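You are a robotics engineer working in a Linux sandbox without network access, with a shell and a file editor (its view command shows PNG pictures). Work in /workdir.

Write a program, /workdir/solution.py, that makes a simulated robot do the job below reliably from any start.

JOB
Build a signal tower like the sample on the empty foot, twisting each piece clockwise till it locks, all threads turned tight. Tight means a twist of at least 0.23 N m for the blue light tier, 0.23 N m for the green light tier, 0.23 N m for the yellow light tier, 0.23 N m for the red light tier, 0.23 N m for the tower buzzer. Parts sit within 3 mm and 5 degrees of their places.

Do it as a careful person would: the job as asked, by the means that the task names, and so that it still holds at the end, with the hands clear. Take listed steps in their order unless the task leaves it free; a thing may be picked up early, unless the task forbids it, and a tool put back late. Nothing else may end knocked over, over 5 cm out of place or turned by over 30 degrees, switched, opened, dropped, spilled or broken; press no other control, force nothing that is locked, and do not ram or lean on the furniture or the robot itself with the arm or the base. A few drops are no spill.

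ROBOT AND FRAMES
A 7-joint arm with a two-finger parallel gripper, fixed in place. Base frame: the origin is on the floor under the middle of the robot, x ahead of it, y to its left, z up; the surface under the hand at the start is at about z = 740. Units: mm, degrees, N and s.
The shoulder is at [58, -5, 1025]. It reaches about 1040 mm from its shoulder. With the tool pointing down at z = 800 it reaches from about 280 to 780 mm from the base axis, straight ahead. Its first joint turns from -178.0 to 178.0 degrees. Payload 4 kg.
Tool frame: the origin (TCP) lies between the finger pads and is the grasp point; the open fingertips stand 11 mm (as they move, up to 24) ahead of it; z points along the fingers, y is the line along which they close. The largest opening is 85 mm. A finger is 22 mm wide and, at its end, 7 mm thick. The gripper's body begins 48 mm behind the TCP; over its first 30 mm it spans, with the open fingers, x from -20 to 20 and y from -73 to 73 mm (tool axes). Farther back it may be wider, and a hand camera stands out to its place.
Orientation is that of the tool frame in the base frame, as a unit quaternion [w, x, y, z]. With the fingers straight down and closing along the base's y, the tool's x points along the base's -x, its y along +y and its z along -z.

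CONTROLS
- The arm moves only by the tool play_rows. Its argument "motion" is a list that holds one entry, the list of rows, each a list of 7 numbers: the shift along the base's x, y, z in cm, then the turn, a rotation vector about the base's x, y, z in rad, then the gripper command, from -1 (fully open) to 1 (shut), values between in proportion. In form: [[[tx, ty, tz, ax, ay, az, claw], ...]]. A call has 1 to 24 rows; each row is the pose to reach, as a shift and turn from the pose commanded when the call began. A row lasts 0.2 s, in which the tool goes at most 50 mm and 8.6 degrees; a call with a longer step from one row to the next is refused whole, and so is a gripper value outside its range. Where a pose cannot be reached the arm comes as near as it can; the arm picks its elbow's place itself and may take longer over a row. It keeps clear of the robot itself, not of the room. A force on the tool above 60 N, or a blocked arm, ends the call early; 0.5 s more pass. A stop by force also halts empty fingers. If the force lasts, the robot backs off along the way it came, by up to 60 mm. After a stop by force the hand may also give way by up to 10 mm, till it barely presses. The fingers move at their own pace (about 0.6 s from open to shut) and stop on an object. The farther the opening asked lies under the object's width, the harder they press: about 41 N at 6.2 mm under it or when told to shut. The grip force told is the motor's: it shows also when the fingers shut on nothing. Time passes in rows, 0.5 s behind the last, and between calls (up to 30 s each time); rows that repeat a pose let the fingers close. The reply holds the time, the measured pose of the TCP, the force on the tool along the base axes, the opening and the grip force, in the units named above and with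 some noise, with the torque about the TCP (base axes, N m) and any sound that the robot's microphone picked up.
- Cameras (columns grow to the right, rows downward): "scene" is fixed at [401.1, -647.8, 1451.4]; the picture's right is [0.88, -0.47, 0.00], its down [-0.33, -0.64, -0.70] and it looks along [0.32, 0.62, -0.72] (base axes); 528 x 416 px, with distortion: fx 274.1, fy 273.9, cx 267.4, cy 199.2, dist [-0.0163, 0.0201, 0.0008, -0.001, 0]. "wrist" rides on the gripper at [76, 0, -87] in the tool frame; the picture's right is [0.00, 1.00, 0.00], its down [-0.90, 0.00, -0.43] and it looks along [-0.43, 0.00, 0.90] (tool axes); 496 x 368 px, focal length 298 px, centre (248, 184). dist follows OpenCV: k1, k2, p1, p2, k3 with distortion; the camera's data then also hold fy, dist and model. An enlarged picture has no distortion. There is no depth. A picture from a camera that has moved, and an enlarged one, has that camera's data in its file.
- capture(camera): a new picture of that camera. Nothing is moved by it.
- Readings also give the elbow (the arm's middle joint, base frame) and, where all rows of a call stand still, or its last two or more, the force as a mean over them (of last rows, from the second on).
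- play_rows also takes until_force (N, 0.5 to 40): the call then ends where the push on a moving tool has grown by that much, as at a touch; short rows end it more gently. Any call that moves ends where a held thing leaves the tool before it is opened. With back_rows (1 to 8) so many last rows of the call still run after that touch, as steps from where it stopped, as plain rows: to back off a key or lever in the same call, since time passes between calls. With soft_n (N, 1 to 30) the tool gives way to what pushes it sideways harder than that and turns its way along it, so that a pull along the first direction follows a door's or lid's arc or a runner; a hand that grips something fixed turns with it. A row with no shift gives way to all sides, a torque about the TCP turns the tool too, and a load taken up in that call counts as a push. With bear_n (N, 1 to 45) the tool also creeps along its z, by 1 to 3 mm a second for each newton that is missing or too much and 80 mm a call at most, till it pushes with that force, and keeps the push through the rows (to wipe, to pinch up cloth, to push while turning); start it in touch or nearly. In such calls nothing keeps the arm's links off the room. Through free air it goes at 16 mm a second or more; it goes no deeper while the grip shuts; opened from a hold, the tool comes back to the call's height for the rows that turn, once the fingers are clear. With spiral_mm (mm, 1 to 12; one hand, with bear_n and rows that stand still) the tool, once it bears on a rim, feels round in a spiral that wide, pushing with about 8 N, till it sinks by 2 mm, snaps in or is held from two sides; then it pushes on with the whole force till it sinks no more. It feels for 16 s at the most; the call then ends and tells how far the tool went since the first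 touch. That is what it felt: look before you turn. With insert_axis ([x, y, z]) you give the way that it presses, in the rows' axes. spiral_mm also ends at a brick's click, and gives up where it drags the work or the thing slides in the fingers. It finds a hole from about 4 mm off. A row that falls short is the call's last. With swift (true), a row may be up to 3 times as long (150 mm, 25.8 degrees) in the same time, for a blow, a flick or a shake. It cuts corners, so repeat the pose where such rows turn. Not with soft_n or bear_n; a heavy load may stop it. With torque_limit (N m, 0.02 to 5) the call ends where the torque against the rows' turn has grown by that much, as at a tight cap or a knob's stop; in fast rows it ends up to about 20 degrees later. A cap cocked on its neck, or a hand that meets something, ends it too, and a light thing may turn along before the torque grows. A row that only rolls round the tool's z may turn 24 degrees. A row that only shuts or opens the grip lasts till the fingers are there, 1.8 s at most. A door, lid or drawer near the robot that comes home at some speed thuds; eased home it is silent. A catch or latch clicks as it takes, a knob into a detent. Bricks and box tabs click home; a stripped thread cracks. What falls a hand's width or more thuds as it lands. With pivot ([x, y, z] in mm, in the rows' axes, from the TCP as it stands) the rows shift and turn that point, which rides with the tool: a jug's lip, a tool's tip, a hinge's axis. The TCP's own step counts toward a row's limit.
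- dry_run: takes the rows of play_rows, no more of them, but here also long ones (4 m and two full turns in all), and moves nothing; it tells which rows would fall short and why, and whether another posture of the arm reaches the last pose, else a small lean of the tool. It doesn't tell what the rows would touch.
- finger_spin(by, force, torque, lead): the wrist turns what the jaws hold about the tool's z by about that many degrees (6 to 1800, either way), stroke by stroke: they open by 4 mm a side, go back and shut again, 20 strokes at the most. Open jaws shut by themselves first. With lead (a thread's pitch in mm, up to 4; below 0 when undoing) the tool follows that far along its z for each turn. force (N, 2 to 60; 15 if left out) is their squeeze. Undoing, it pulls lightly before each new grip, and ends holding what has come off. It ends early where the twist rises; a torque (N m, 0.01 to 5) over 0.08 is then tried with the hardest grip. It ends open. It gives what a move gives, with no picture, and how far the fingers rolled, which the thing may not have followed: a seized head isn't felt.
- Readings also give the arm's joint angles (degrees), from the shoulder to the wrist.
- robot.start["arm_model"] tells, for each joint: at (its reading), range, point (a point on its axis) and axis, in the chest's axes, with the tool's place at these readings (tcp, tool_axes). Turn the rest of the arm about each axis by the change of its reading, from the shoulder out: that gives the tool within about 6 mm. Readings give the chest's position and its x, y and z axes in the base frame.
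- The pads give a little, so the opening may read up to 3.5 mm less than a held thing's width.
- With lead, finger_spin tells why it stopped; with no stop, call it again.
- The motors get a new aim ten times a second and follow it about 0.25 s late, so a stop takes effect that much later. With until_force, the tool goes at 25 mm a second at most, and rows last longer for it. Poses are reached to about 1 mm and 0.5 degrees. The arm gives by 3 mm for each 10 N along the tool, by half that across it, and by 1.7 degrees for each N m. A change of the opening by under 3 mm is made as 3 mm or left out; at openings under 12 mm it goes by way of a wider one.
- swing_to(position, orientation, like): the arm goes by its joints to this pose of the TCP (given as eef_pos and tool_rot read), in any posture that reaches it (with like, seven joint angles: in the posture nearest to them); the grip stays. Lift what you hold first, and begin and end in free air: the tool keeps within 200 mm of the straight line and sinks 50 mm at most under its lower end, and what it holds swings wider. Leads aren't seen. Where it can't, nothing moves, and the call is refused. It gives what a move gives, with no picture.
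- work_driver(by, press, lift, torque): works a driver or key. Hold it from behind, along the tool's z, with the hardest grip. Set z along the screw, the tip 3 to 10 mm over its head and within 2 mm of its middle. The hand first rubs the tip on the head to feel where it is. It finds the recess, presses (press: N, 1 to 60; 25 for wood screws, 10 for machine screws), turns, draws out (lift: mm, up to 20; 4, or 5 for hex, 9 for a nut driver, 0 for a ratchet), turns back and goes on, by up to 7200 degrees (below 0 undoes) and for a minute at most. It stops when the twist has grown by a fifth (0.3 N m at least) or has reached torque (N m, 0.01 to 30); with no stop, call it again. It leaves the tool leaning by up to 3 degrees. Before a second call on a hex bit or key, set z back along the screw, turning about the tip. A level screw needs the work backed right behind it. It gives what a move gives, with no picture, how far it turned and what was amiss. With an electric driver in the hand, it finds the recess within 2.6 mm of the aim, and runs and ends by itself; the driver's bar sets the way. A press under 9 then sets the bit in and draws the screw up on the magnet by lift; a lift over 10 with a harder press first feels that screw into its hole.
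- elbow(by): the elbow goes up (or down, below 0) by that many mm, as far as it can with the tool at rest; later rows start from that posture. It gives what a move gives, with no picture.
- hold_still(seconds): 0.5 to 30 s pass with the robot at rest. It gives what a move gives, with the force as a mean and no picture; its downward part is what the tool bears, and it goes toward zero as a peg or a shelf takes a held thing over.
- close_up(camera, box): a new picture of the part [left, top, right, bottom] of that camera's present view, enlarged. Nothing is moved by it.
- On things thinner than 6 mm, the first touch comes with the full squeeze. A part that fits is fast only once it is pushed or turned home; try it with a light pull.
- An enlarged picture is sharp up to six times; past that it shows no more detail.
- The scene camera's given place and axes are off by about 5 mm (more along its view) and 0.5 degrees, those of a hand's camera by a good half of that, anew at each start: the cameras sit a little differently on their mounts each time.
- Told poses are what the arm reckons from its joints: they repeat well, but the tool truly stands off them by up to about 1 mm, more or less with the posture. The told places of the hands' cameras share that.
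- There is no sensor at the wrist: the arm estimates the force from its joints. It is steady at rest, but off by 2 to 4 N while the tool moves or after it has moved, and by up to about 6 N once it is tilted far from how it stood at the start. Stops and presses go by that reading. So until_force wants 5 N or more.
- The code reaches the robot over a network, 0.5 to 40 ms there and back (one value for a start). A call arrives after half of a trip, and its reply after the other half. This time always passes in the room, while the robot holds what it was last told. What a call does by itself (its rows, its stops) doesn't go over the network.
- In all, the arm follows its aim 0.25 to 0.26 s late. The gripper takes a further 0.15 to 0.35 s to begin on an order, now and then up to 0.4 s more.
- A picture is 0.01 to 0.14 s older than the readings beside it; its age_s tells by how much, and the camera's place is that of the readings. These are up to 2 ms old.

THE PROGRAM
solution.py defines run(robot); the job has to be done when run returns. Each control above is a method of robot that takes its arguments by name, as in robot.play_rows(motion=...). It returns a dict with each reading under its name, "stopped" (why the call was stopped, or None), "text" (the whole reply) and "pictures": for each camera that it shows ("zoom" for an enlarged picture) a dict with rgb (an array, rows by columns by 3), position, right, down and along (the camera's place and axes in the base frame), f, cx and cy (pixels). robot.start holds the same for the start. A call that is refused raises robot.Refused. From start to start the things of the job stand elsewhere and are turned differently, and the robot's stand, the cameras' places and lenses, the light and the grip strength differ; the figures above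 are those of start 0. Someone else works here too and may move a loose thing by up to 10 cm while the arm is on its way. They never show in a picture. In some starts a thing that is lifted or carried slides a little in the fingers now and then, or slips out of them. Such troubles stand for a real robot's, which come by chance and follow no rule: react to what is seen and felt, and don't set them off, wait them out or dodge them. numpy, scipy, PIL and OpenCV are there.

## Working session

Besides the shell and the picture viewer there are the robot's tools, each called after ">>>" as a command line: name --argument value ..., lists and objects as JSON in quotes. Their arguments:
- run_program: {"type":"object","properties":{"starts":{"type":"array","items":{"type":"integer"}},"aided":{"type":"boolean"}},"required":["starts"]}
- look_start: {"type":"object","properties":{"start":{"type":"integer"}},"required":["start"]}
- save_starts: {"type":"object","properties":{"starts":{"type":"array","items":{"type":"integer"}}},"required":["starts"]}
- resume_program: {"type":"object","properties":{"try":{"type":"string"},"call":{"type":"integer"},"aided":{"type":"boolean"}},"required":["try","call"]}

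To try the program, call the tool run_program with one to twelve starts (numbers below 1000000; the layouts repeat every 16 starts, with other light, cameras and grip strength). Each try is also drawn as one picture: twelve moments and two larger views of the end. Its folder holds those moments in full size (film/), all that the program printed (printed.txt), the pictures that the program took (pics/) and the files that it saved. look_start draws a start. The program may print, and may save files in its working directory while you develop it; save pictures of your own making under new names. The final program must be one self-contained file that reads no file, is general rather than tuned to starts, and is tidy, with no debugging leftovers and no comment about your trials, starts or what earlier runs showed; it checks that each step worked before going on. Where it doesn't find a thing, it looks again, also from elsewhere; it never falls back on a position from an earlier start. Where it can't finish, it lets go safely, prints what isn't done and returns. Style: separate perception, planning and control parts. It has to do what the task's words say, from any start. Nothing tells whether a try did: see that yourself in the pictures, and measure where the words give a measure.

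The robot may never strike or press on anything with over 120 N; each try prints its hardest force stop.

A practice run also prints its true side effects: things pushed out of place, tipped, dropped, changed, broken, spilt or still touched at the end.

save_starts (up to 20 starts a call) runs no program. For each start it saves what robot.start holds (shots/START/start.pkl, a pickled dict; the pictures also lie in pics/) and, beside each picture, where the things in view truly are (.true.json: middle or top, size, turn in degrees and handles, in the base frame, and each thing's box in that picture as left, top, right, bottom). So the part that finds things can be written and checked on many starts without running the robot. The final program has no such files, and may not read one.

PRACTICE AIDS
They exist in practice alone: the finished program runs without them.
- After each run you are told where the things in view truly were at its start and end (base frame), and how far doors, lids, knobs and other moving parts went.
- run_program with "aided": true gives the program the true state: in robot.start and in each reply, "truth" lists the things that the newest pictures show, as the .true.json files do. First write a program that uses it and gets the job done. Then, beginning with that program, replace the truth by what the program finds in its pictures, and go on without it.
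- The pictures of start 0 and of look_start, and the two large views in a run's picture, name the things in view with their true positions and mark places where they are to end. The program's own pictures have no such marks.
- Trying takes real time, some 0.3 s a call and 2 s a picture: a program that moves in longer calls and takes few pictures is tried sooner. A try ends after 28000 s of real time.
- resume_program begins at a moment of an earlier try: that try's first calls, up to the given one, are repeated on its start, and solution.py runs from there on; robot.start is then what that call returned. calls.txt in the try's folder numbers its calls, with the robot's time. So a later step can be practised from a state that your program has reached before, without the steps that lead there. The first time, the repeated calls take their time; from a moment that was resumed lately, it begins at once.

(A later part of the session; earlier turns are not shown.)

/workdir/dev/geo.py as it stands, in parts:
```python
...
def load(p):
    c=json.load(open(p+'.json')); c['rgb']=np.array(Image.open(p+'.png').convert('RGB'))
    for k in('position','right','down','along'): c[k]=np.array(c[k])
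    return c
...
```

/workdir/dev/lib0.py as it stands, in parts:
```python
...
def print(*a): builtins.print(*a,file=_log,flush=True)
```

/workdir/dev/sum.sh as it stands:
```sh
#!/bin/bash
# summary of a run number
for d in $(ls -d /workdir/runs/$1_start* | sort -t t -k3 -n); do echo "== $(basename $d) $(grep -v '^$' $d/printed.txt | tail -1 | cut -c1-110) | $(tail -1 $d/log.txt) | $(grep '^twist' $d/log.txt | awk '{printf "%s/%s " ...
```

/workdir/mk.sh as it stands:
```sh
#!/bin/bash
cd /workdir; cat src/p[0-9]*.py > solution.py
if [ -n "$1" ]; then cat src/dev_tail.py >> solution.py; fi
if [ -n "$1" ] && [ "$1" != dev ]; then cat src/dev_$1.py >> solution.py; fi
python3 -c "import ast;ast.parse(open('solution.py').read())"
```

```bash
cd /workdir && cat src/p5_job.py src/dev_tail.py src/dev_drop.py
```

```text
# ======================================================================================
# The job
# ======================================================================================

ATTEMPTS = 10           # for each piece
TIGHT = 0.23            # N m, as asked
SLIDES = (0.0, -4.0, 4.0, -8.0, -12.0, -17.0, -22.0)   # how far a piece may have slid in the fingers


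def note(*words):
    pass


class Job:
    """Keeps the map of the table and works through the sample's pieces."""

    def __init__(self, robot):
        self.troubles = (Mishap, robot.Refused)
        self.planner = Planner(robot.start)
        self.arm = Arm(robot, self.planner)
        self.eyes = Eyes(robot, self.arm.pose)
        self.table_z = TABLE_Z
        self.loose = {}         # name: mark, for the pieces that are neither built in nor in the hand
        self.strays = []        # places of things without a name
        self.sample = None      # the sample's place
        self.order = []         # the pieces that it is made of, from the bottom up
        self.built = []
        self.neck = None        # the middle of the top of the tower so far; at first, of the foot
        self.in_hand = None     # the name of the piece in the hand
        self.held = None        # its mark, in the tool's frame

    # ---- Getting about ----

    def posts(self, but=None):
        posts = [piece_post(name, mark) for name, mark in self.loose.items() if name != but]
        posts += [Post(place, 30.0, self.table_z + TIER_BODY + NECK) for place in self.strays]
        if self.neck is not None:
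            posts += fixture_posts(self.neck, self.table_z, self.neck[2])
        if self.sample is not None:
            top = self.table_z + FOOT_HEIGHT + len(COLOURS) * TIER_BODY + BUZZER_HEIGHT
            posts += fixture_posts(self.sample, self.table_z, top) + [Post(self.sample, RADIUS + 12.0, top)]
        return posts

    def travel(self, goal):
        load = outline(self.in_hand, self.held) if self.arm.holds() else None
        waypoints = self.planner.route(self.arm.pose, goal, self.posts(), self.table_z, load)
        if waypoints is None:
            raise Mishap("there is no clear way")
        self.arm.follow(waypoints[1:])

    # ---- Looking ----

    def map_view(self, lost=None):
        """Enters what the wrist camera shows into the map."""
        view = self.eyes.wide()
        if self.sample is None:
            found = find_tower(view, self.arm.pose.pos, 600.0, self.table_z)
            if found:
                self.sample, self.order = found[0], found[1] + [BUZZER]
        towers = [(self.sample, self.table_z + 230.0), (self.neck, self.neck is not None and self.neck[2])]
        columns = [view.on_plane(view.project(np.r_[place[:2], z]), UP * (self.table_z + RADIUS), UP)
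                   for place, top in towers if place is not None for z in np.arange(self.table_z, top, 15.0)]
        for lump in find_lumps(view, self.arm.pose, self.table_z):
            places = [middle_of(name, mark) for name, mark in self.loose.items()]
            nearest = min((flat_distance(lump, place) for place in places + columns), default=np.inf)
            if nearest < 16.0 or flat_distance(lump, self.planner.shoulder) > 950.0:
                continue
            wanted = lost if lost not in self.loose and nearest > 35.0 else None
            name, mark = self.eyes.identify(self.arm.pose, lump, self.table_z, wanted)
            note("lump", lump, name, mark and (*mark,))
            if name in self.built or (name == FOOT and self.neck is not None):
                continue
            place = middle_of(name, mark) if mark else lump
            self.strays = [other for other in self.strays if flat_distance(other, place) > 45.0]
            if name == FOOT:
                self.neck = mark.centre
            elif name is not None:
                self.loose[name] = mark
            elif nearest > 45.0:
                self.strays.append(place)

    def scan(self, bearing, views, done, lost=None):
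        """Looks over the table beside a bearing, far (row 0) or near (row 1), until done() holds."""
        for side, row in views:
            if abs(bearing + side) < 135.0 and not done():
                self.travel(self.planner.overviews(bearing + side, self.table_z)[row])
                self.map_view(lost)
        return done()

    def survey(self):
        """Finds the foot, the sample and the loose pieces."""
        hint = find_tower(self.eyes.scene(), self.planner.shoulder, 1100.0, self.table_z, step=6.0)
        bearing = self.planner.bearing(hint[0] if hint else self.arm.pose.pos)
        note("hint", hint)
        self.arm.swing(self.planner.overviews(bearing, self.table_z)[0])
        sweep = [(side, 0) for side in (0, 14, -14, -35, -60, -85, -48, 7, 35, 60, 85)]
        if not self.scan(bearing, sweep, lambda: self.neck is not None):
            raise Mishap("the empty foot isn't in sight")
        around = [(20, 0), (-20, 0), (-20, 1), (20, 1), (45, 1), (45, 0), (0, 0), (-45, 0), (-45, 1)]
        self.scan(self.planner.bearing(self.neck), around, lambda: self.order and set(self.order) <= set(self.loose))
        if not self.order:
            raise Mishap("the sample can't be read")

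    def calibrate(self):
        """Sees the foot from several sides, which gives its place and the camera's place on the hand."""
        sightings = []
        for roll, distance, tilt in ((0, 220, 0), (0, 80, 42), (-90, 80, 36), (-90, 70, 0), (0, 70, 0), (90, 70, 0),
                                     (90, 80, 36)):
            self.travel(self.planner.lookout(self.neck, roll, distance, tilt))
            view = self.eyes.close(self.arm.pose, self.neck, 40.0)
            mark = view and find_mark(view, self.neck, UP, CONTACT, 20.0, rises=(0.0, 6.0, -6.0))
            if mark:
                sightings.append((view.told, view.pose.to_local(mark.centre)))
        if len(sightings) < 5:
            raise Mishap("the foot can't be measured")
        self.eyes.mount, self.neck = solve_mount(sightings)
        self.table_z = self.neck[2] - FOOT_HEIGHT
        self.loose = {name: resting(name, mark.centre, UP, self.table_z) for name, mark in self.loose.items()}
        note("mount", self.eyes.mount[:3], np.degrees(self.eyes.mount[3:]), self.neck)

    def seat(self, name):
        """Where the middle of a piece's top is once it is locked on the tower."""
        return self.neck + UP * (height_of(name) - NECK)

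    def look_at_seat(self, name):
        """The mark of a piece that is on the tower's neck, or None."""
        seat = self.seat(name)
        self.travel(self.planner.lookout(seat, 20.0, 60.0))
        mark = self.eyes.mark(self.arm.pose, name, Mark(seat, UP), rises=(0.0, 4.0, 8.0))
        return mark if mark and np.linalg.norm(mark.centre - seat) < 18.0 else None

    def search(self, name, last):
        """Looks for a piece that isn't where it was last: round that place first, then all over."""
        mark = flat_distance(last, self.neck) < 60.0 and self.look_at_seat(name)
        if mark:
            self.loose[name] = mark
            return
        self.travel(self.planner.lookout(np.r_[last[:2], self.table_z], 0.0, 300.0))
        self.map_view(name)
        around = [(0, 0), (22, 0), (22, 1), (-22, 1), (-22, 0), (-48, 0), (-48, 1), (0, 1), (48, 1), (48, 0)]
        if not self.scan(self.planner.bearing(last), around, lambda: name in self.loose, name):
            raise Mishap("it isn't in sight")

    def look_at_held(self):
        """Measures how the piece sits in the hand; returns its mark in the base frame."""
        tool = self.arm.pose
        expected = Mark(tool.to_world(self.held.centre), tool.rot @ self.held.normal)
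        mark = self.arm.holds() and self.eyes.mark(tool, self.in_hand, expected, 16.0, SLIDES)
        if not mark:
            raise Mishap("it isn't seen in the hand")
        self.held = Mark(tool.to_local(mark.centre), mark.normal @ tool.rot)
        note("held", self.in_hand, mark.centre, np.degrees(mark.normal[:2]), "local", self.held.centre)
        return mark

    # ---- Taking and putting down ----

    def placing_heading(self, name, held):
        heading = self.planner.placing_heading(held, self.seat(name), self.posts(name))
        if heading is None:
            raise Mishap("the twist is out of reach")
        return heading

    def plan_grip(self, name, blocked):
        mark = self.loose[name]
        if flat_distance(mark.centre, self.neck) < RADIUS:
            point = grip_point(name, mark)
            return tool_pose(point, self.placing_heading(name, Mark(UP * (point - mark.centre), -UP)), 0.0)
        grip = self.planner.grip(name, mark, self.posts(name), blocked)
        if grip is None:
            raise Mishap("it is out of reach")
        return grip

    def corrected(self, name, grip):
        """The grip, put right by a new look at the piece; None if it needs planning anew."""
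        before = self.loose.pop(name)
        mark = self.eyes.piece(self.arm.pose, name, before, self.table_z)
        if mark is None or np.linalg.norm(middle_of(name, mark) - middle_of(name, before)) > 20.0:
            note("not there", mark)
            self.search(name, before.centre)
            return None
        self.loose[name] = mark
        shift = grip_point(name, mark) - grip_point(name, before)
        if np.linalg.norm(shift) > 12.0 or angle_between(mark.normal, before.normal) > (30.0 if is_upright(mark) else 8.0):
            note("replan", *mark)
            return None
        return grip.shifted(shift)

    def pick(self, name):
        """Closes the fingers on a piece, wherever it is; returns its mark."""
        blocked = []
        for _ in range(ATTEMPTS):
            if name not in self.loose:
                self.search(name, self.arm.pose.pos)
            grip = self.plan_grip(name, blocked)
            note("grip", name, grip.pos, self.loose[name].normal, round(self.planner.roll(grip)),
                 round(np.degrees(np.arcsin(grip.rot[2, 0]))), gaps([grip], HAND, self.posts(name)).min().round())
            self.travel(grip.backed(STANDOFF))
            grip = self.corrected(name, grip)
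            if grip:
                self.arm.follow([grip.backed(44.0)])
                grip = self.corrected(name, grip)
            if grip is None:
                continue
            if self.arm.feel(grip):
                missing = np.linalg.norm(self.arm.pose.pos - grip.pos)
                self.arm.follow([self.arm.pose.backed(5.0 if missing < 6.0 else 45.0)])
                note("blocked", missing)
                if missing >= 6.0:
                    blocked.append(tool_heading(grip))
                    continue
            self.arm.fingers(0.0)
            mark = self.loose.pop(name)
            self.in_hand, self.held = name, Mark(self.arm.pose.to_local(mark.centre), mark.normal @ self.arm.pose.rot)
            if not self.arm.holds():
                raise Mishap("the fingers missed it")
            return self.look_at_held() if is_upright(mark) else mark
        raise Mishap("it can't be gripped")

    def release(self):
        """Opens the fingers and draws them back."""
        self.arm.fingers(OPEN)
        self.in_hand = self.held = None
        self.arm.follow([self.planner.drawn_in(self.arm.pose.backed(45.0))])

    def put_down(self):
        """Sets the held piece on a free place of the table, as near to upright as the grip allows."""
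        rests = self.planner.rests(self.in_hand, self.held, self.arm.pose, self.neck, self.table_z, self.posts())
        for pose, mark in itertools.islice(rests, 4):
            note("put down", self.in_hand, *mark, round(self.planner.roll(pose)), round(np.degrees(np.arcsin(pose.rot[2, 0]))))
            self.travel(pose.shifted(60.0 * UP))
            self.arm.feel(pose.shifted(-6.0 * UP))
            if self.arm.pose.pos[2] < pose.pos[2] + 22.0:
                self.loose[self.in_hand] = mark
                self.release()
                return
            self.strays.append(mark.centre)
        raise Mishap("there is no place to put it down")

    def free_hand(self):
        """Ends any grip without dropping what the hand still holds."""
        if self.in_hand:
            self.arm.fingers(0.0)
            if self.arm.holds():
                self.put_down()
            else:
                self.release()

    # ---- Building ----

    def sits_on_neck(self, name, mark, most_tilt=3.0):
        """Whether a piece is over the neck and level, somewhere between the thread's start and its end."""
        seat = self.seat(name)
        return (flat_distance(mark.centre, seat) < 4.5 and angle_between(mark.normal, UP) < most_tilt
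                and -3.0 < mark.centre[2] - seat[2] < THREAD_DROP + 1.5)

    def set_on(self, name):
        """Carries the held piece to the tower and lowers it until the thread takes; returns its mark."""
        top = self.seat(name) + THREAD_DROP * UP
        heading = self.placing_heading(name, self.held)
        self.travel(self.planner.holding(self.held, top + 24.0 * UP, heading))
        for offset in ((0, 0), (0, 0), (2, 0), (-2, 0), (0, 2), (0, -2)):
            above = top + np.r_[offset, 10.0]
            self.look_at_held()
            for _ in range(3):
                self.arm.follow([self.planner.holding(self.held, above, heading)])
                mark = self.look_at_held()
                if flat_distance(mark.centre, above) < 0.7 and angle_between(mark.normal, UP) < 1.0:
                    break
            self.arm.feel(self.arm.pose.shifted(UP * (top[2] - 5.0 - mark.centre[2])))
            mark = self.look_at_held()
            if self.sits_on_neck(name, mark):
                return mark
            note("not on", mark.centre - top)
            self.arm.follow([self.arm.pose.shifted(10.0 * UP)])
        raise Mishap("it doesn't go onto the neck")

    def tighten(self, name, mark, sweep):
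        """Twists the held piece home and lets go; returns the torque that it bore at the end."""
        sink = 1.2 + np.clip(mark.centre[2] - self.seat(name)[2], 0.0, THREAD_DROP)
        angle = self.arm.twist(mark.centre, sink, sweep)
        loaded = self.arm.steady_torque()
        if not self.sits_on_neck(name, self.look_at_held(), most_tilt=7.5):
            back = [self.arm.pose.turned(turn(UP, part), mark.centre) for part in (angle / 2, angle)]
            self.arm.follow([*back, back[-1].shifted(15.0 * UP)])
            raise Mishap("the thread doesn't take")
        self.loose[name] = Mark(self.seat(name), UP)
        self.arm.fingers(OPEN)
        torque = loaded - self.arm.steady_torque()
        note("twist", name, angle, round(torque, 2))
        self.release()
        return torque

    def try_to_fit(self, name):
        """One go at getting a piece onto the tower and tight, from wherever it is; tells whether it is."""
        self.free_hand()
        mark = self.pick(name)
        if self.sits_on_neck(name, mark):
            tight = self.tighten(name, mark, 1.5) > 1.3 * TIGHT
        elif is_upright(mark) and angle_between(self.held.normal, -UP) < STEEPEST_PLACING + 8.0:
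            tight = self.tighten(name, self.set_on(name), THREAD_TURN - 5.0) > 2.0 * TIGHT
        else:
            self.put_down()
            return False
        mark = self.look_at_seat(name)
        note("placed", name, tight, mark and (mark.centre - self.seat(name), np.degrees(mark.normal[:2])))
        if not (tight and mark and self.sits_on_neck(name, mark) and mark.centre[2] < self.seat(name)[2] + 1.5):
            return False
        del self.loose[name]
        self.built.append(name)
        self.neck = mark.centre
        return True

    def fit(self, name):
        problem = "it doesn't lock"
        for _ in range(ATTEMPTS):
            try:
                if self.try_to_fit(name):
                    return
            except self.troubles as trouble:
                problem = trouble
                note("TROUBLE", name, trouble)
        raise Mishap(f"{name}: {problem}")

    def build(self):
        self.arm.fingers(OPEN)
        self.survey()
        note({k: v.centre.round().tolist() for k, v in self.loose.items()}, self.strays, self.sample, self.order)
        self.calibrate()
        for name in self.order:
            self.fit(name)

    def withdraw(self):
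        """Leaves the hand empty, and clear of the work."""
        try:
            self.free_hand()
            self.travel(self.planner.overviews(self.planner.bearing(self.arm.pose.pos), self.table_z)[1])
        except self.troubles as trouble:
            print(f"The hand could not be drawn clear: {trouble}.")


def run(robot):
    job = Job(robot)
    try:
        job.build()
        print("The tower is built and tight:", ", ".join(job.built))
    except job.troubles as trouble:
        missing = [name for name in job.order if name not in job.built] or ["the whole tower"]
        print(f"Stopped ({trouble}). Not done: {', '.join(missing)}.")
    job.withdraw()


np.set_printoptions(precision=1, suppress=True, linewidth=200)
_log = open("log.txt", "w")
def note(*words):
    print(*words, file=_log, flush=True)

class _Spy:
    def __init__(s, r): s._r = r; s.n = 0; s.seen = {}; s.grip = 0
    def __getattr__(s, k):
        v = getattr(s._r, k)
        if k in ("start", "Refused"): return v
        def call(**kw):
            o = v(**kw); s.n += 1
            extra = [x for x in o["text"].split("\n") if any(w in x.lower() for w in ("sound", "thud", "click", "crack", "short", "left", "heard"))]
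            if (o.get("stopped") and "as much as was asked" not in o["stopped"]) or extra:
                note("   !!", s.n, k, o.get("eef_pos"), o.get("opening"), o.get("stopped"), extra)
            if "joint angles" in o: s.grip = max(getattr(s, "grip", 0) if "grip" in s.__dict__ else 0, o["gripper_force"])
            for t in o.get("truth") or []:
                key = t["name"].split()[0][:3] if "tier" in t["name"] else "buz"
                val = (*map(int, t["centre"]), int(t["yaw"]), t["tilt"])
                old = s.seen.get(key)
                if old is None or max(abs(a - b) for a, b in zip(old[:3] + old[4:], val[:3] + val[4:])) > 1 or abs(old[3] - val[3]) > 25:
                    s.seen[key] = val; note("      truth", s.n, key, val)
            return o
        return call
_run = run
def run(robot):
    import traceback
    spy = _Spy(robot)
    try:
        _run(spy)
    except Exception:
        note(traceback.format_exc()); print(traceback.format_exc()[-300:])
    note("grip force", spy.grip, "calls", spy.n)

# ---- practice only: let some pieces fall, tumbled, the first time they are carried
import random, os
_set_on = Job.set_on
_dropped = {}
def _drop_set_on(self, name):
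    rng = random.Random(int.from_bytes(os.urandom(4), "big"))
    if name not in _dropped and name in DROP:
        _dropped[name] = 1
        p = self.arm.pose
        up = self.planner.drawn_in(p.shifted(UP * 70))
        self.arm.follow([up])
        tilt = np.degrees(np.arcsin(up.rot[2, 0]))
        goal = up.turned(turn(up.rot[:, 1], rng.uniform(45, 58) - tilt), up.pos)
        note("DROP", name)
        self.arm.follow([goal])
        self.arm.fingers(OPEN)
        raise Mishap("dropped for practice")
    return _set_on(self, name)
Job.set_on = _drop_set_on
DROP = ("blue", "green", "yellow", "red", "buzzer")
```

```bash
cd /workdir && dev/sum.sh 019 170 | cut -c1-220 | head -150; ls runs/019_start19
```

```text
== 019_start19 The hand could not be drawn clear: there is no clear way. | grip force 23.2 calls 142 | 97.75/0.65 
DROP blue
      truth 53 blu (693, -59, 835, 71, 51)
      truth 54 blu (722, -67, 765, 8, 90)
TROUBLE blue dropped for practice
      truth 55 blu (718, -67, 765, 9, 91)
      truth 68 blu (718, -63, 765, 15, 92)
put down blue [ 534.1 -125.3  764.7] [0.3 1.  0. ] -1 6
      truth 69 blu (530, -143, 824, -8, 92)
      truth 70 blu (530, -142, 765, -7, 92)
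      truth 71 blu (530, -143, 765, -18, 90)
put down blue [ 527.4 -146.2  783.7] [0. 0. 1.] 78 60
DROP green
   !! 138 play_rows [510.4, -32.5, 838.0] 49.5 None ['out of reach, approached as far as the arm can: row 7 (row 7: joint 4 at its end (1 is at the shoulder); short by 0.
      truth 138 gre (516, -32, 834, 139, 42)
      truth 139 gre (443, -31, 762, 39, 180)
TROUBLE green dropped for practice
   !! 142 play_rows [507.9, -32.0, 841.4] 74.0 None ['out of reach, approached as far as the arm can: row 1 (row 1: joint 4 at its end (1 is at the shoulder); short by 18
TROUBLE green the arm fell short
TROUBLE green there is no clear way
== 019_start20 The hand could not be drawn clear: the arm fell short. | grip force 37.5 calls 77 | 
DROP blue
      truth 43 blu (790, 34, 834, 149, 42)
      truth 44 blu (770, 40, 765, 86, 90)
TROUBLE blue dropped for practice
put down blue [623.3 114.  765. ] [-0.5 -0.8  0. ] 45 0
   !! 59 play_rows [658.8, 111.0, 828.7] 49.3 None ['out of reach, approached as far as the arm can: row 11 (row 11: joint 7 at its end (1 is at the shoulder); short by 1
      truth 59 blu (662, 114, 824, 133, 90)
TROUBLE blue the arm fell short
put down blue [623.3 114.  765. ] [-0.5 -0.8  0. ] 45 0
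   !! 61 play_rows [656.7, 112.0, 829.2] 49.3 None ['out of reach, approached as far as the arm can: row 2 (row 2: joint 7 at its end (1 is at the shoulder); short by 15.
      truth 61 blu (660, 115, 825, 134, 90)
TROUBLE blue the arm fell short
put down blue [623.3 114.  765. ] [-0.5 -0.8  0. ] 45 0
   !! 63 play_rows [656.3, 111.2, 829.2] 49.3 None ['out of reach, approached as far as the arm can: row 2 (row 2: joint 7 at its end (1 is at the shoulder); short by 14.
TROUBLE blue the arm fell short
put down blue [623.3 114.  765. ] [-0.5 -0.8  0. ] 45 0
   !! 65 play_rows [655.3, 111.1, 829.2] 49.3 None ['out of reach, approached as far as the arm can: row 2 (row 2: joint 7 at its end (1 is at the shoulder); short by 14.
      truth 65 blu (658, 114, 824, 134, 90)
TROUBLE blue the arm fell short
put down blue [623.3 114.  765. ] [-0.5 -0.8  0. ] 45 0
   !! 67 play_rows [654.1, 111.7, 828.9] 49.3 None ['out of reach, approached as far as the arm can: row 2 (row 2: joint 7 at its end (1 is at the shoulder); short by 14.
TROUBLE blue the arm fell short
put down blue [623.3 114.  765. ] [-0.5 -0.8  0. ] 45 0
   !! 69 play_rows [654.2, 111.9, 828.5] 49.3 None ['out of reach, approached as far as the arm can: row 2 (row 2: joint 7 at its end (1 is at the shoulder); short by 13.
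TROUBLE blue the arm fell short
put down blue [623.3 114.  765. ] [-0.5 -0.8  0. ] 45 0
   !! 71 play_rows [652.9, 112.3, 828.0] 49.3 None ['out of reach, approached as far as the arm can: row 2 (row 2: joint 7 at its end (1 is at the shoulder); short by 13.
      truth 71 blu (656, 115, 824, 134, 90)
TROUBLE blue the arm fell short
put down blue [623.3 114.  765. ] [-0.5 -0.8  0. ] 45 0
   !! 73 play_rows [651.8, 113.0, 828.1] 49.3 None ['out of reach, approached as far as the arm can: row 2 (row 2: joint 7 at its end (1 is at the shoulder); short by 12.
      truth 73 blu (654, 116, 824, 134, 91)
TROUBLE blue the arm fell short
put down blue [623.3 114.  765. ] [-0.5 -0.8  0. ] 45 0
   !! 75 play_rows [650.5, 113.1, 828.7] 49.3 None ['out of reach, approached as far as the arm can: row 2 (row 2: joint 7 at its end (1 is at the shoulder); short by 12.
TROUBLE blue the arm fell short
put down blue [623.3 114.  765. ] [-0.5 -0.8  0. ] 45 0
   !! 77 play_rows [650.0, 112.9, 828.3] 49.3 None ['out of reach, approached as far as the arm can: row 2 (row 2: joint 7 at its end (1 is at the shoulder); short by 12.
== 019_start22 Stopped (green: it can't be gripped). Not done: green, yellow, red, buzzer. | grip force 44.0 calls 872 | 91.0/0.94 
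DROP blue
      truth 48 blu (834, -221, 833, -72, 28)
TROUBLE blue dropped for practice
DROP green
      truth 100 gre (686, 142, 835, 0, 55)
      truth 101 gre (643, 231, 762, 63, 180)
TROUBLE green dropped for practice
not there None
TROUBLE green it can't be gripped
not there None
TROUBLE green it can't be gripped
not there None
TROUBLE green it can't be gripped
not there None
TROUBLE green it can't be gripped
not there None
TROUBLE green it can't be gripped
not there None
TROUBLE green it can't be gripped
not there None
TROUBLE green it can't be gripped
not there None
TROUBLE green it can't be gripped
not there None
TROUBLE green it can't be gripped
== 019_start23 The hand could not be drawn clear: there is no clear way. | grip force 21.9 calls 53 | 
DROP blue
   !! 49 play_rows [77.6, -478.7, 840.5] 49.9 None ['out of reach, approached as far as the arm can: row 9 (row 9: joint 4 at its end (1 is at the shoulder); short by 0.0
      truth 49 blu (78, -485, 835, -54, 49)
      truth 50 blu (73, -364, 765, 3, 90)
TROUBLE blue dropped for practice
   !! 53 play_rows [77.7, -477.3, 842.0] 74.8 None ['out of reach, approached as far as the arm can: row 1 (row 1: joint 4 at its end (1 is at the shoulder); short by 20.
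TROUBLE blue the arm fell short
TROUBLE blue there is no clear way
calls.txt
film
film.png
log.txt
pics
printed.txt
solution.py
```

```bash
cd /workdir && cut -c1-400 runs/019_start19/log.txt | sed -n 1,200p | grep -v "^      truth [0-9] " | tail -75; echo; cut -c1-600 runs/019_start20/log.txt | sed -n 18,50p
```

```text
lump [513.  -32.5 765. ] None (array([513. , -32.8, 784. ]), array([0., 0., 1.]))
lump [ 957.  -134.5  765. ] None None
lump [957.   33.5 765. ] None None
lump [ 957.  -188.5  765. ] None None
lump [583.5 209.  765. ] None (array([584.4, 209.8, 784. ]), array([0., 0., 1.]))
lump [759.5 -65.  765. ] None None
lump [ 628.6 -182.2  765. ] None (array([ 628.1, -180.5,  784. ]), array([0., 0., 1.]))
lump [514.6 -38.2 765. ] green (array([512.3, -34.1, 784. ]), array([0., 0., 1.]))
lump [ 956.6 -132.2  765. ] None None
lump [ 878.6 -128.2  765. ] None None
lump [580.9 211.3 765. ] yellow (array([579.8, 204.8, 784. ]), array([0., 0., 1.]))
lump [ 624.9 -178.7  765. ] other (array([ 623.5, -178.1,  784. ]), array([0., 0., 1.]))
lump [ 196.9 -166.7  765. ] None None
lump [ 204.9 -108.7  765. ] None None
{'blue': [689.0, -57.0, 784.0], 'red': [771.0, -88.0, 784.0], 'buzzer': [773.0, 74.0, 769.0], 'green': [512.0, -34.0, 784.0], 'yellow': [580.0, 205.0, 784.0], 'other': [624.0, -178.0, 784.0]} [array([957. ,  33.5, 765. ]), array([ 957. , -188.5,  765. ]), array([ 956.6, -132.2,  765. ]), array([ 878.6, -128.2,  765. ]), array([ 196.9, -166.7,  765. ]), array([ 204.9, -108.7,  765. ])] [886.1 -50.4
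mount [-1.3  0.9 -6.9] [0.2 0.3 0.1] [647.5  68.3 789.7]
grip blue [689.4 -56.6 768.7] [0. 0. 1.] -45 0 27.0
held blue [688.6 -57.2 782. ] [ 0.5 -0.9] local [ -0.2  -0.2 -13.7]
      truth 52 blu (690, -56, 832, 83, 0)
DROP blue
      truth 53 blu (693, -59, 835, 71, 51)
      truth 54 blu (722, -67, 765, 8, 90)
TROUBLE blue dropped for practice
      truth 55 blu (718, -67, 765, 9, 91)
lump [ 202.9 -164.7  764.7] None None
lump [ 204.9 -114.7  764.7] None None
lump [718.9 -70.7 764.7] blue (array([714.6, -46.2, 764.7]), array([-0.1,  1. ,  0. ]))
grip blue [716.2 -65.1 768.7] [-0.1  1.   0. ] 11 6 13.0
      truth 68 blu (718, -63, 765, 15, 92)
put down blue [ 534.1 -125.3  764.7] [0.3 1.  0. ] -1 6
      truth 69 blu (530, -143, 824, -8, 92)
      truth 70 blu (530, -142, 765, -7, 92)
   touch 6.2 [-1.3  0.3  1.2]
      truth 71 blu (530, -143, 765, -18, 90)
grip blue [ 528.4 -143.4  768.7] [0.3 1.  0. ] 72 -30 8.0
put down blue [ 527.4 -146.2  783.7] [0. 0. 1.] 78 60
      truth 79 blu (529, -145, 820, -141, 2)
      truth 81 blu (529, -146, 763, -141, 1)
   touch 8.1 [-0.4 -1.   0.7]
grip blue [ 527.4 -146.2  768.7] [0. 0. 1.] -15 0 30.0
held blue [ 527.9 -146.8  782.2] [ 0.9 -0.3] local [  0.1   0.1 -14. ]
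      truth 91 blu (649, 71, 834, -47, 1)
held blue [648.   68.7 854. ] [-0.2 -0.2] local [  0.3   0.3 -14.3]
      truth 93 blu (648, 70, 819, -46, 1)
held blue [647.8  67.6 839.9] [ 0.4 -0.2] local [  0.    0.4 -14.4]
held blue [647.3  68.9 839.9] [-0.2  0.3] local [ -0.    0.3 -14.3]
      truth 97 blu (648, 70, 808, -46, 0)
   touch 4.1 [ 0.  -1.1  1.2]
held blue [647.4  67.7 828.5] [0.5 0.8] local [ -0.5   0.5 -14.1]
      truth 99 blu (648, 70, 807, -126, 0)
   steps 97.75 [0.24, 0.29, 0.27, 0.26, 0.29, 0.31, 0.33, 0.35, 0.38, 0.51, 0.48, 0.49, 0.42, 0.5, 0.53, 0.59, 0.68, 0.75]
   steady [0.83, 0.88, 0.89]
held blue [647.1  68.3 826.2] [ 0.9 -0.6] local [ -1.5   0.4 -13.8]
   steady [0.21, 0.22, 0.21]
twist blue 97.75 0.65
placed blue True (array([-0.1, -0. ,  0. ]), array([0., 0.]))
grip green [512.3 -34.1 768.7] [0. 0. 1.] 0 0 47.0
held green [509.2 -32.4 782.6] [0.9 0.1] local [ -0.8   0.4 -14.7]
      truth 137 gre (510, -31, 833, 146, 0)
DROP green
   !! 138 play_rows [510.4, -32.5, 838.0] 49.5 None ['out of reach, approached as far as the arm can: row 7 (row 7: joint 4 at its end (1 is at the shoulder); short by 0.0 mm and 7.0 degrees)']
      truth 138 gre (516, -32, 834, 139, 42)
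      truth 139 gre (443, -31, 762, 39, 180)
TROUBLE green dropped for practice
   !! 142 play_rows [507.9, -32.0, 841.4] 74.0 None ['out of reach, approached as far as the arm can: row 1 (row 1: joint 4 at its end (1 is at the shoulder); short by 18.0 mm and 0.0 degrees)']
TROUBLE green the arm fell short
TROUBLE green there is no clear way
TROUBLE green there is no clear way
TROUBLE green there is no clear way
TROUBLE green there is no clear way
TROUBLE green there is no clear way
TROUBLE green there is no clear way
TROUBLE green there is no clear way
TROUBLE green there is no clear way
grip force 23.2 calls 142

lump [ 879.  -239.3  765. ] None None
{'green': [688.0, -186.0, 784.0], 'red': [871.0, 155.0, 784.0], 'blue': [780.0, 31.0, 784.0], 'buzzer': [650.0, 280.0, 769.0], 'yellow': [605.0, -129.0, 784.0], 'other': [622.0, -282.0, 784.0]} [array([ 963.2, -128.2,  765. ]), array([ 879. , -239.3,  765. ])] [ 882.7 -152.   784. ] ['blue', 'green', 'yellow', 'red', 'buzzer']
mount [-0.7 -3.   4.8] [ 0.2 -0.3 -0.1] [647.7 -30.9 790. ]
grip blue [779.9  30.7 769. ] [0. 0. 1.] 0 6 41.0
held blue [785.2  32.8 783.1] [ 0.8 -0.3] local [  0.9   0.8 -14.8]
      truth 42 blu (786, 34, 833, 157, 0)
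DROP blue
      truth 43 blu (790, 34, 834, 149, 42)
      truth 44 blu (770, 40, 765, 86, 90)
TROUBLE blue dropped for practice
lump [768.5  38.5 765. ] blue (array([748.5,  40.1, 765. ]), array([-1. ,  0.1,  0. ]))
lump [ 626.5 -117.5  765. ] yellow (array([ 611.4, -128.3,  784. ]), array([0., 0., 1.]))
lump [ 858.5 -143.5  765. ] None None
grip blue [767.4  38.8 769. ] [-1.   0.1  0. ] -7 0 22.0
put down blue [623.3 114.  765. ] [-0.5 -0.8  0. ] 45 0
   !! 59 play_rows [658.8, 111.0, 828.7] 49.3 None ['out of reach, approached as far as the arm can: row 11 (row 11: joint 7 at its end (1 is at the shoulder); short by 15.0 mm and 6.0 degrees)']
      truth 59 blu (662, 114, 824, 133, 90)
TROUBLE blue the arm fell short
put down blue [623.3 114.  765. ] [-0.5 -0.8  0. ] 45 0
   !! 61 play_rows [656.7, 112.0, 829.2] 49.3 None ['out of reach, approached as far as the arm can: row 2 (row 2: joint 7 at its end (1 is at the shoulder); short by 15.0 mm and 6.0 degrees)']
      truth 61 blu (660, 115, 825, 134, 90)
TROUBLE blue the arm fell short
put down blue [623.3 114.  765. ] [-0.5 -0.8  0. ] 45 0
   !! 63 play_rows [656.3, 111.2, 829.2] 49.3 None ['out of reach, approached as far as the arm can: row 2 (row 2: joint 7 at its end (1 is at the shoulder); short by 14.0 mm and 6.0 degrees)']
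TROUBLE blue the arm fell short
put down blue [623.3 114.  765. ] [-0.5 -0.8  0. ] 45 0
   !! 65 play_rows [655.3, 111.1, 829.2] 49.3 None ['out of reach, approached as far as the arm can: row 2 (row 2: joint 7 at its end (1 is at the shoulder); short by 14.0 mm and 6.0 degrees)']
      truth 65 blu (658, 114, 824, 134, 90)
TROUBLE blue the arm fell short
put down blue [623.3 114.  765. ] [-0.5 -0.8  0. ] 45 0
   !! 67 play_rows [654.1, 111.7, 828.9] 49.3 None ['out of reach, approached as far as the arm can: row 2 (row 2: joint 7 at its end (1 is at the shoulder); short by 14.0 mm and 6.0 degrees)']
TROUBLE blue the arm fell short
put down blue [623.3 114.  765. ] [-0.5 -0.8  0. ] 45 0
```

```bash
cd /workdir && grep -h mount runs/019_*/log.txt; cut -c1-260 runs/019_start22/log.txt | sed -n 20,90p; python3 - <<'E'
import pickle
s=pickle.load(open('/workdir/shots/0/start.pkl','rb'))
print(s.keys())
import pprint; pprint.pprint(s['arm_model'])
print(s['text'])
E
```

```text
mount [-1.3  0.9 -6.9] [0.2 0.3 0.1] [647.5  68.3 789.7]
mount [-0.7 -3.   4.8] [ 0.2 -0.3 -0.1] [647.7 -30.9 790. ]
mount [ 2.1 -0.4  5.4] [ 0.2  0.  -0. ] [698.5  20.7 790.1]
mount [ 2.  -2.6  0.1] [ 0.3  0.  -0. ] [ 120.1 -598.   790.8]
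{'yellow': [718.0, -140.0, 784.0], 'blue': [839.0, -222.0, 784.0], 'green': [681.0, 149.0, 784.0], 'buzzer': [486.0, 248.0, 769.0], 'other': [678.0, -226.0, 784.0], 'red': [607.0, 185.0, 784.0]} [array([ 933.3, -181.9,  765. ])] [940.9 -95.8 784. ] ['blue', 'g
mount [ 2.1 -0.4  5.4] [ 0.2  0.  -0. ] [698.5  20.7 790.1]
grip blue [ 838.7 -222.2  769.1] [0. 0. 1.] 0 18 26.0
held blue [ 840.4 -223.2  783.2] [-0.9  0.5] local [  4.2   0.1 -12.2]
      truth 47 blu (830, -222, 832, -69, 0)
DROP blue
      truth 48 blu (834, -221, 833, -72, 28)
      truth 49 blu (857, -228, 762, -78, 0)
TROUBLE blue dropped for practice
lump [ 858.7 -228.6  765.1] blue (array([ 857.5, -227.7,  784.1]), array([0., 0., 1.]))
lump [698.7 127.4 765.1] None None
grip blue [ 857.5 -227.7  769.1] [0. 0. 1.] 18 24 21.0
held blue [ 857.9 -226.8  783.6] [-1.9  0. ] local [  5.    0.1 -13.2]
      truth 64 blu (697, 20, 832, -20, 2)
held blue [698.1  20.9 853.5] [0.1 1.1] local [  4.6  -0.3 -13. ]
      truth 66 blu (698, 20, 819, -20, 1)
held blue [698.3  20.5 840.1] [ 0.1 -0.1] local [  4.6  -0.2 -12.8]
      truth 68 blu (698, 20, 808, -20, 0)
   touch 4.3 [-0.3 -0.2  1.3]
held blue [698.4  20.9 829.4] [-1.4 -0.6] local [  4.5  -0.4 -12.9]
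      truth 70 blu (698, 20, 807, -100, 0)
   steps 91.0 [0.23, 0.25, 0.25, 0.23, 0.22, 0.23, 0.29, 0.49, 0.88]
   steady [1.03, 0.99, 0.86]
held blue [698.7  20.6 827.5] [-1.5  1.1] local [  4.3  -0.4 -13. ]
   steady [0.03, 0.02, 0.02]
twist blue 91.0 0.94
placed blue True (array([-0.2, -0.1,  0.2]), array([-0.3,  0.1]))
grip green [681.3 148.7 769.1] [0. 0. 1.] -75 0 24.0
held green [684.3 147.1 783.1] [ 0.9 -0.8] local [  0.   -0.2 -15.1]
      truth 99 gre (684, 146, 832, -15, 0)
DROP green
      truth 100 gre (686, 142, 835, 0, 55)
      truth 101 gre (643, 231, 762, 63, 180)
TROUBLE green dropped for practice
lump [641.8 229.9 765.1] green (array([643.3, 231.9, 740.1]), array([-0., -0., -1.]))
grip green [643.3 231.9 769.1] [-0. -0. -1.] -123 -30 5.0
not there None
lump [641.8 230.7 765.1] green (array([643.4, 232.2, 740.1]), array([-0., -0., -1.]))
grip green [643.4 232.2 769.1] [-0. -0. -1.] -123 -30 5.0
not there None
lump [641.1 232.1 765.1] green (array([643.4, 232.2, 740.1]), array([-0., -0., -1.]))
grip green [643.4 232.2 769.1] [-0. -0. -1.] -123 -30 5.0
not there None
lump [641.3 232.4 765.1] green (array([643. , 232.2, 740.1]), array([-0., -0., -1.]))
grip green [643.  232.2 769.1] [-0. -0. -1.] -123 -30 5.0
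not there None
lump [641.6 230.4 765.1] green (array([643.3, 231.8, 740.1]), array([-0., -0., -1.]))
grip green [643.3 231.8 769.1] [-0. -0. -1.] -123 -30 5.0
not there None
lump [641.5 230.5 765.1] green (array([643.4, 231.9, 740.1]), array([-0., -0., -1.]))
grip green [643.4 231.9 769.1] [-0. -0. -1.] -123 -30 5.0
not there None
lump [642.6 231.9 765.1] green (array([643.1, 232.2, 740.1]), array([-0., -0., -1.]))
grip green [643.1 232.2 769.1] [-0. -0. -1.] -123 -30 5.0
not there None
lump [640.4 230.6 765.1] green (array([643.3, 231.9, 740.1]), array([-0., -0., -1.]))
grip green [643.3 231.9 769.1] [-0. -0. -1.] -123 -30 5.0
not there None
lump [641.4 230.8 765.1] green (array([643. , 232.3, 740.1]), array([-0., -0., -1.]))
grip green [643.  232.3 769.1] [-0. -0. -1.] -123 -30 5.0
not there None
lump [641.7 231.1 765.1] green (array([643.2, 232. , 740.1]), array([-0., -0., -1.]))
grip green [643.2 232.  769.1] [-0. -0. -1.] -123 -30 5.0
not there None
lump [642.  230.2 765.1] green (array([643.3, 232. , 740.1]), array([-0., -0., -1.]))
TROUBLE green it can't be gripped
grip green [643.3 232.  769.1] [-0. -0. -1.] -123 -30 5.0
not there None
lump [641.  229.7 765.1] green (array([643.4, 232. , 740.1]), array([-0., -0., -1.]))
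grip green [643.4 232.  769.1] [-0. -0. -1.] -123 -30 5.0
not there None
dict_keys(['stopped', 'text', 'time_s', 'eef_pos', 'tool_rot', 'ft_force', 'moment', 'opening', 'gripper_force', 'joint angles', 'elbow', 'chest position', 'chest axes', 'pictures', 'arm_model'])
{'at': [-26.58, 24.2, -65.71, 85.62, 22.07, 84.35, 140.69],
 'axis': [[0.0, 0.0, 1.0],
          [0.4475, 0.8943, 0.0],
          [-0.3665, 0.1834, -0.9122],
          [-0.5595, 0.7399, 0.3736],
          [-0.7692, -0.6314, 0.0984],
          [-0.6345, 0.7729, -0.0004],
          [-0.0003, 0.0003, 1.0]],
 'point': [[60.0, 0.0, -128.4],
           [57.6, -4.8, 0.0],
           [131.8, -49.1, 191.9],
           [205.4, -83.0, 386.2],
           [362.2, 53.4, 368.1],
           [443.5, 120.4, 357.6],
           [443.5, 120.5, 190.2]],
 'range': [[-175.0, 175.0],
           [-126.0, 126.0],
           [-175.0, 175.0],
           [2.0, 145.0],
           [-175.0, 175.0],
           [-117.0, 117.0],
           [-175.0, 175.0]],
 'slides': [False, False, False, False, False, False, False],
 'tcp': [443.5, 120.4, 48.1],
 'tool_axes': [[-1.0, -0.0013, -0.0003],
               [-0.0013, 1.0, -0.0003],
               [0.0003, -0.0003, -1.0]]}
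time_s: 0.0
eef_pos: [443.5, 120.4, 1073.0]
tool_rot: [0.0, -0.001, 1.0, 0.0]
ft_force: [0.0, 0.0, 0.0]
moment: [0.0, 0.0, 0.0]
opening: 85.3
gripper_force: 0.1
joint angles: [-26.6, 24.2, -65.7, 85.6, 22.1, 84.4, 140.7]
elbow: [205.0, -83.0, 1410.8]
chest position: [0.0, -0.1, 1024.9]
chest axes: [[1.0, -0.0002, 0.0], [0.0002, 1.0, 0.0], [0.0, 0.0, 1.0]]
```

```bash
cd /workdir && sed -n 38,62p runs/019_start20/calls.txt | cut -c1-260; ls runs/019_start22/pics | sed -n 1,200p | tr '\n' ' ' | cut -c1-2500; sed -n 100,118p runs/019_start22/calls.txt | cut -c1-200; cat dev/load.py dev/mont.py
```

```text
38 46.1 s close_up
39 49.1 s play_rows
40 50.8 s play_rows
41 50.8 s close_up
42 52.4 s play_rows
43 55.7 s play_rows
44 57.4 s play_rows
45 59.5 s play_rows
46 61.6 s play_rows
47 62.8 s play_rows
48 67.3 s play_rows
49 67.3 s capture
50 67.4 s close_up
51 67.6 s close_up
52 67.7 s close_up
53 70.1 s play_rows
54 70.1 s close_up
55 71.2 s play_rows
56 71.2 s close_up
57 74.1 s play_rows
58 76.0 s play_rows
59 79.0 s play_rows
60 80.4 s play_rows
61 81.3 s play_rows
62 82.6 s play_rows
000_scene.json 000_scene.png 000_wrist.json 000_wrist.png 002_zoom.json 002_zoom.png 006_wrist.json 006_wrist.png 007_zoom.json 007_zoom.png 008_zoom.json 008_zoom.png 009_zoom.json 009_zoom.png 010_zoom.json 010_zoom.png 012_wrist.json 012_wrist.png 013_zoom.json 013_zoom.png 014_zoom.json 014_zoom.png 015_zoom.json 015_zoom.png 018_wrist.json 018_wrist.png 019_zoom.json 019_zoom.png 020_zoom.json 020_zoom.png 022_wrist.json 022_wrist.png 023_zoom.json 023_zoom.png 024_zoom.json 024_zoom.png 027_wrist.json 027_wrist.png 028_zoom.json 028_zoom.png 030_zoom.json 030_zoom.png 033_zoom.json 033_zoom.png 035_zoom.json 035_zoom.png 038_zoom.json 038_zoom.png 040_zoom.json 040_zoom.png 043_zoom.json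 043_zoom.png 045_zoom.json 045_zoom.png 048_zoom.json 048_zoom.png 050_zoom.json 050_zoom.png 054_zoom.json 054_zoom.png 064_wrist.json 064_wrist.png 065_zoom.json 065_zoom.png 066_zoom.json 066_zoom.png 068_zoom.json 068_zoom.png 070_zoom.json 070_zoom.png 074_zoom.json 074_zoom.png 077_zoom.json 077_zoom.png 079_zoom.json 079_zoom.png 081_zoom.json 081_zoom.png 098_zoom.json 098_zoom.png 107_zoom.json 107_zoom.png 110_zoom.json 110_zoom.png 112_zoom.json 112_zoom.png 115_zoom.json 115_zoom.png 125_wrist.json 125_wrist.png 126_zoom.json 126_zoom.png 130_zoom.json 130_zoom.png 132_zoom.json 132_zoom.png 136_wrist.json 136_wrist.png 137_zoom.json 137_zoom.png 141_zoom.json 141_zoom.png 143_zoom.json 143_zoom.png 146_wrist.json 146_wrist.png 147_zoom.json 147_zoom.png 151_zoom.json 151_zoom.png 153_zoom.json 153_zoom.png 156_wrist.json 156_wrist.png 157_zoom.json 157_zoom.png 161_zoom.json 161_zoom.png 163_zoom.json 163_zoom.png 167_wrist.json 167_wrist.png 168_zoom.json 168_zoom.png 171_zoom.json 171_zoom.png 173_zoom.json 173_zoom.png 177_wrist.json 177_wrist.png 178_zoom.json 178_zoom.png 181_zoom.json 181_zoom.png 183_zoom.json 183_zoom.png 187_wrist.json 187_wrist.png 188_zoom.json 188_zoom.png 191_zoom.json 191_zoom.png 193_zoom.json 193_zoom.png 197_wrist.json 197_wrist.png 198_zoom.json 198_zoom.png 201_zoom.json 201_zoom.png 205_wrist.json 205_wrist.png 206_zoom.json 206_zoom.png 209_zoom.json 209_zoom.png 211_zoom.json 211_zoom.png 215_wrist.json 215_wrist.png 216_zoom.json 216_zoom.png 219_zoom.json 219_zoom.png 223_wrist.json 223_wrist.png 224_zoom.json 224_zoom.png 227_zoom.json 227_zoom.png 229_zoom.json 229_zoom.png 232_wrist.json 232_wrist.png 233_zoom.json 233_zoom.png 237_zoom.json 237_zoom.png 239_zoom.json 239_zoom.png 242_wrist.json 242_wrist.png 2
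100 124.5 s play_rows
101 126.5 s play_rows
102 128.6 s play_rows
103 130.5 s play_rows
104 131.6 s play_rows
105 136.5 s play_rows
106 136.6 s capture
107 136.6 s close_up
108 142.2 s play_rows
109 143.1 s play_rows
110 143.2 s close_up
111 144.3 s play_rows
112 144.3 s close_up
113 149.9 s play_rows
114 151.0 s play_rows
115 151.0 s capture
116 151.1 s close_up
117 156.7 s play_rows
118 157.8 s play_rows
import json, numpy as np
from PIL import Image
exec(open('/workdir/solution.py').read().split("np.set_printoptions")[0])
np.set_printoptions(precision=1, suppress=True, linewidth=200)
def pic(path):
    j=json.load(open(path.replace('.png','.json')))
    d=dict(j); d['rgb']=np.asarray(Image.open(path).convert('RGB'))
    return d
import sys,glob,numpy as np
from PIL import Image, ImageDraw
def mont(files,out,cols=3,scale=1.0):
    ims=[Image.open(f).convert('RGB') for f in files]
    ims=[i.resize((int(i.width*scale),int(i.height*scale)),Image.LANCZOS) for i in ims]
    w=max(i.width for i in ims);h=max(i.height for i in ims)
    rows=(len(ims)+cols-1)//cols
    M=Image.new('RGB',(w*cols,h*rows))
    for k,(i,f) in enumerate(zip(ims,files)):
        M.paste(i,((k%cols)*w,(k//cols)*h)); ImageDraw.Draw(M).text(((k%cols)*w+3,(k//cols)*h+3),'/'.join(f.split('/')[-3::2]),fill=(255,0,255))
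    M.save(out)
if __name__=='__main__':
    mont(sys.argv[4:],sys.argv[1],int(sys.argv[2]),float(sys.argv[3]))
```

```bash
cd /workdir && P=runs/019_start22/pics; python3 dev/mont.py /tmp/m.png 2 0.8 $P/125_wrist.png $P/126_zoom.png $P/130_zoom.png $P/132_zoom.png
```

```text
(no output)
```

View /tmp/m.png

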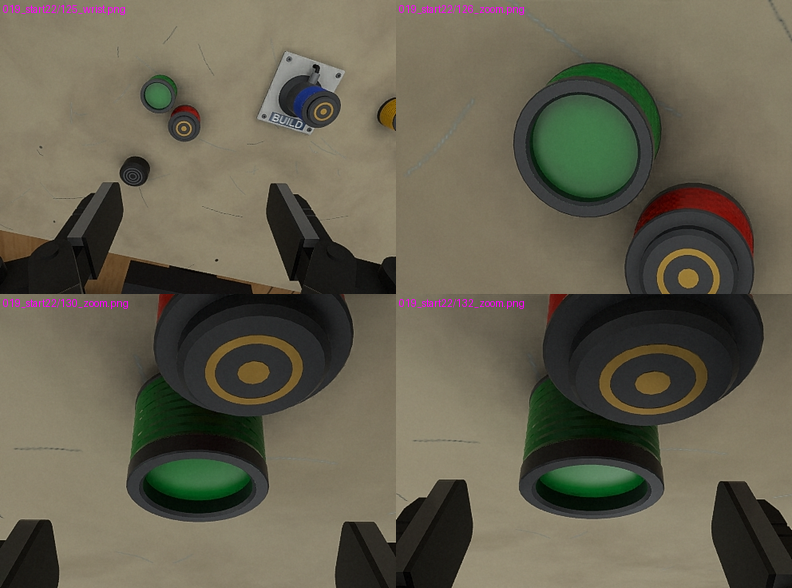

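```bash
cd /workdir && python3 - <<'E'
s=open('src/dev_tail.py').read()
s=s.replace('''            for t in o.get("truth") or []:''','''            if k in ("play_rows", "swing_to"): print(s.n, k, *o["eef_pos"], *o["tool_rot"], *o["joint angles"], *o["elbow"], file=_joints, flush=True)
            for t in o.get("truth") or []:''')
s=s.replace('''def note(*words):''','''_joints = open("joints.txt", "w")
def note(*words):''')
open('src/dev_tail.py','w').write(s)
E
./mk.sh dev
```

```text
(no output)
```

>>> run_program --starts '[20,19,22,23]' --aided true

```text
start 20: the program ran to its end; ended at 270 s after 220 calls; force stops 0; side effects: none; picture: runs/020_start20/film.png
truly, at the start (base frame, mm): blue light tier middle [785.0, 34.0, 762.0], turned 157.0 degrees; green light tier middle [694.0, -182.0, 762.0], turned -52.0 degrees; yellow light tier middle [611.0, -128.0, 762.0], turned -81.0 degrees; red light tier middle [877.0, 159.0, 762.0], turned 47.0 degrees; tower buzzer middle [654.0, 285.0, 754.0], turned 40.0 degrees; white light tier middle [628.0, -280.0, 762.0], turned -90.0 degrees
truly, at the end (base frame, mm): blue light tier middle [648.0, -30.0, 806.0], turned 116.0 degrees; green light tier middle [648.0, -30.0, 844.0], turned -73.0 degrees; yellow light tier middle [648.0, -30.0, 883.0], turned -4.0 degrees; red light tier middle [648.0, -30.0, 921.0], turned -2.0 degrees; tower buzzer middle [648.0, -30.0, 951.0], turned -26.0 degrees; white light tier middle [628.0, -280.0, 762.0], turned -90.0 degrees
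The tower is built and tight: blue, green, yellow, red, buzzer

start 19: the program ran to its end; ended at 292 s after 256 calls; force stops 0; side effects: none; picture: runs/020_start19/film.png
truly, at the start (base frame, mm): blue light tier middle [690.0, -56.0, 762.0], turned 83.0 degrees; green light tier middle [511.0, -31.0, 762.0], turned 146.0 degrees; yellow light tier middle [584.0, 210.0, 762.0], turned -165.0 degrees; red light tier middle [773.0, -88.0, 762.0], turned 73.0 degrees; tower buzzer middle [776.0, 77.0, 754.0], turned 50.0 degrees
truly, at the end (base frame, mm): blue light tier middle [648.0, 70.0, 806.0], turned 104.0 degrees; green light tier middle [648.0, 70.0, 844.0], turned 123.0 degrees; yellow light tier middle [648.0, 70.0, 883.0], turned 30.0 degrees; red light tier middle [648.0, 70.0, 921.0], turned 37.0 degrees; tower buzzer middle [648.0, 70.0, 951.0], turned 16.0 degrees; white light tier middle [628.0, -180.0, 762.0], turned -90.0 degrees
The tower is built and tight: blue, green, yellow, red, buzzer

start 22: the program ran to its end; ended at 267 s after 220 calls; force stops 0; side effects: none; picture: runs/020_start22/film.png
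truly, at the start (base frame, mm): blue light tier middle [839.0, -224.0, 762.0], turned -69.0 degrees; green light tier middle [684.0, 146.0, 762.0], turned -15.0 degrees; yellow light tier middle [719.0, -143.0, 762.0], turned 124.0 degrees; red light tier middle [607.0, 183.0, 762.0], turned 11.0 degrees; tower buzzer middle [489.0, 244.0, 754.0], turned -25.0 degrees; white light tier middle [678.0, -230.0, 762.0], turned -90.0 degrees
truly, at the end (base frame, mm): blue light tier middle [698.0, 20.0, 806.0], turned -86.0 degrees; green light tier middle [698.0, 20.0, 844.0], turned 13.0 degrees; yellow light tier middle [698.0, 20.0, 883.0], turned 70.0 degrees; red light tier middle [698.0, 20.0, 921.0], turned -41.0 degrees; tower buzzer middle [698.0, 20.0, 951.0], turned -89.0 degrees
The tower is built and tight: blue, green, yellow, red, buzzer

start 23: the program ran to its end; ended at 292 s after 250 calls; force stops 0; side effects: none; picture: runs/020_start23/film.png
truly, at the start (base frame, mm): blue light tier middle [77.0, -479.0, 762.0], turned -64.0 degrees; green light tier middle [322.0, -682.0, 762.0], turned 34.0 degrees; yellow light tier middle [8.0, -583.0, 762.0], turned -1.0 degrees; red light tier middle [128.0, -753.0, 762.0], turned 149.0 degrees; tower buzzer middle [442.0, -592.0, 754.0], turned 96.0 degrees
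truly, at the end (base frame, mm): blue light tier middle [120.0, -598.0, 806.0], turned -96.0 degrees; green light tier middle [120.0, -598.0, 844.0], turned -17.0 degrees; yellow light tier middle [120.0, -598.0, 883.0], turned 65.0 degrees; red light tier middle [120.0, -598.0, 921.0], turned 115.0 degrees; tower buzzer middle [120.0, -598.0, 951.0], turned 33.0 degrees; white light tier middle [-130.0, -578.0, 762.0], turned 180.0 degrees
The tower is built and tight: blue, green, yellow, red, buzzer
```

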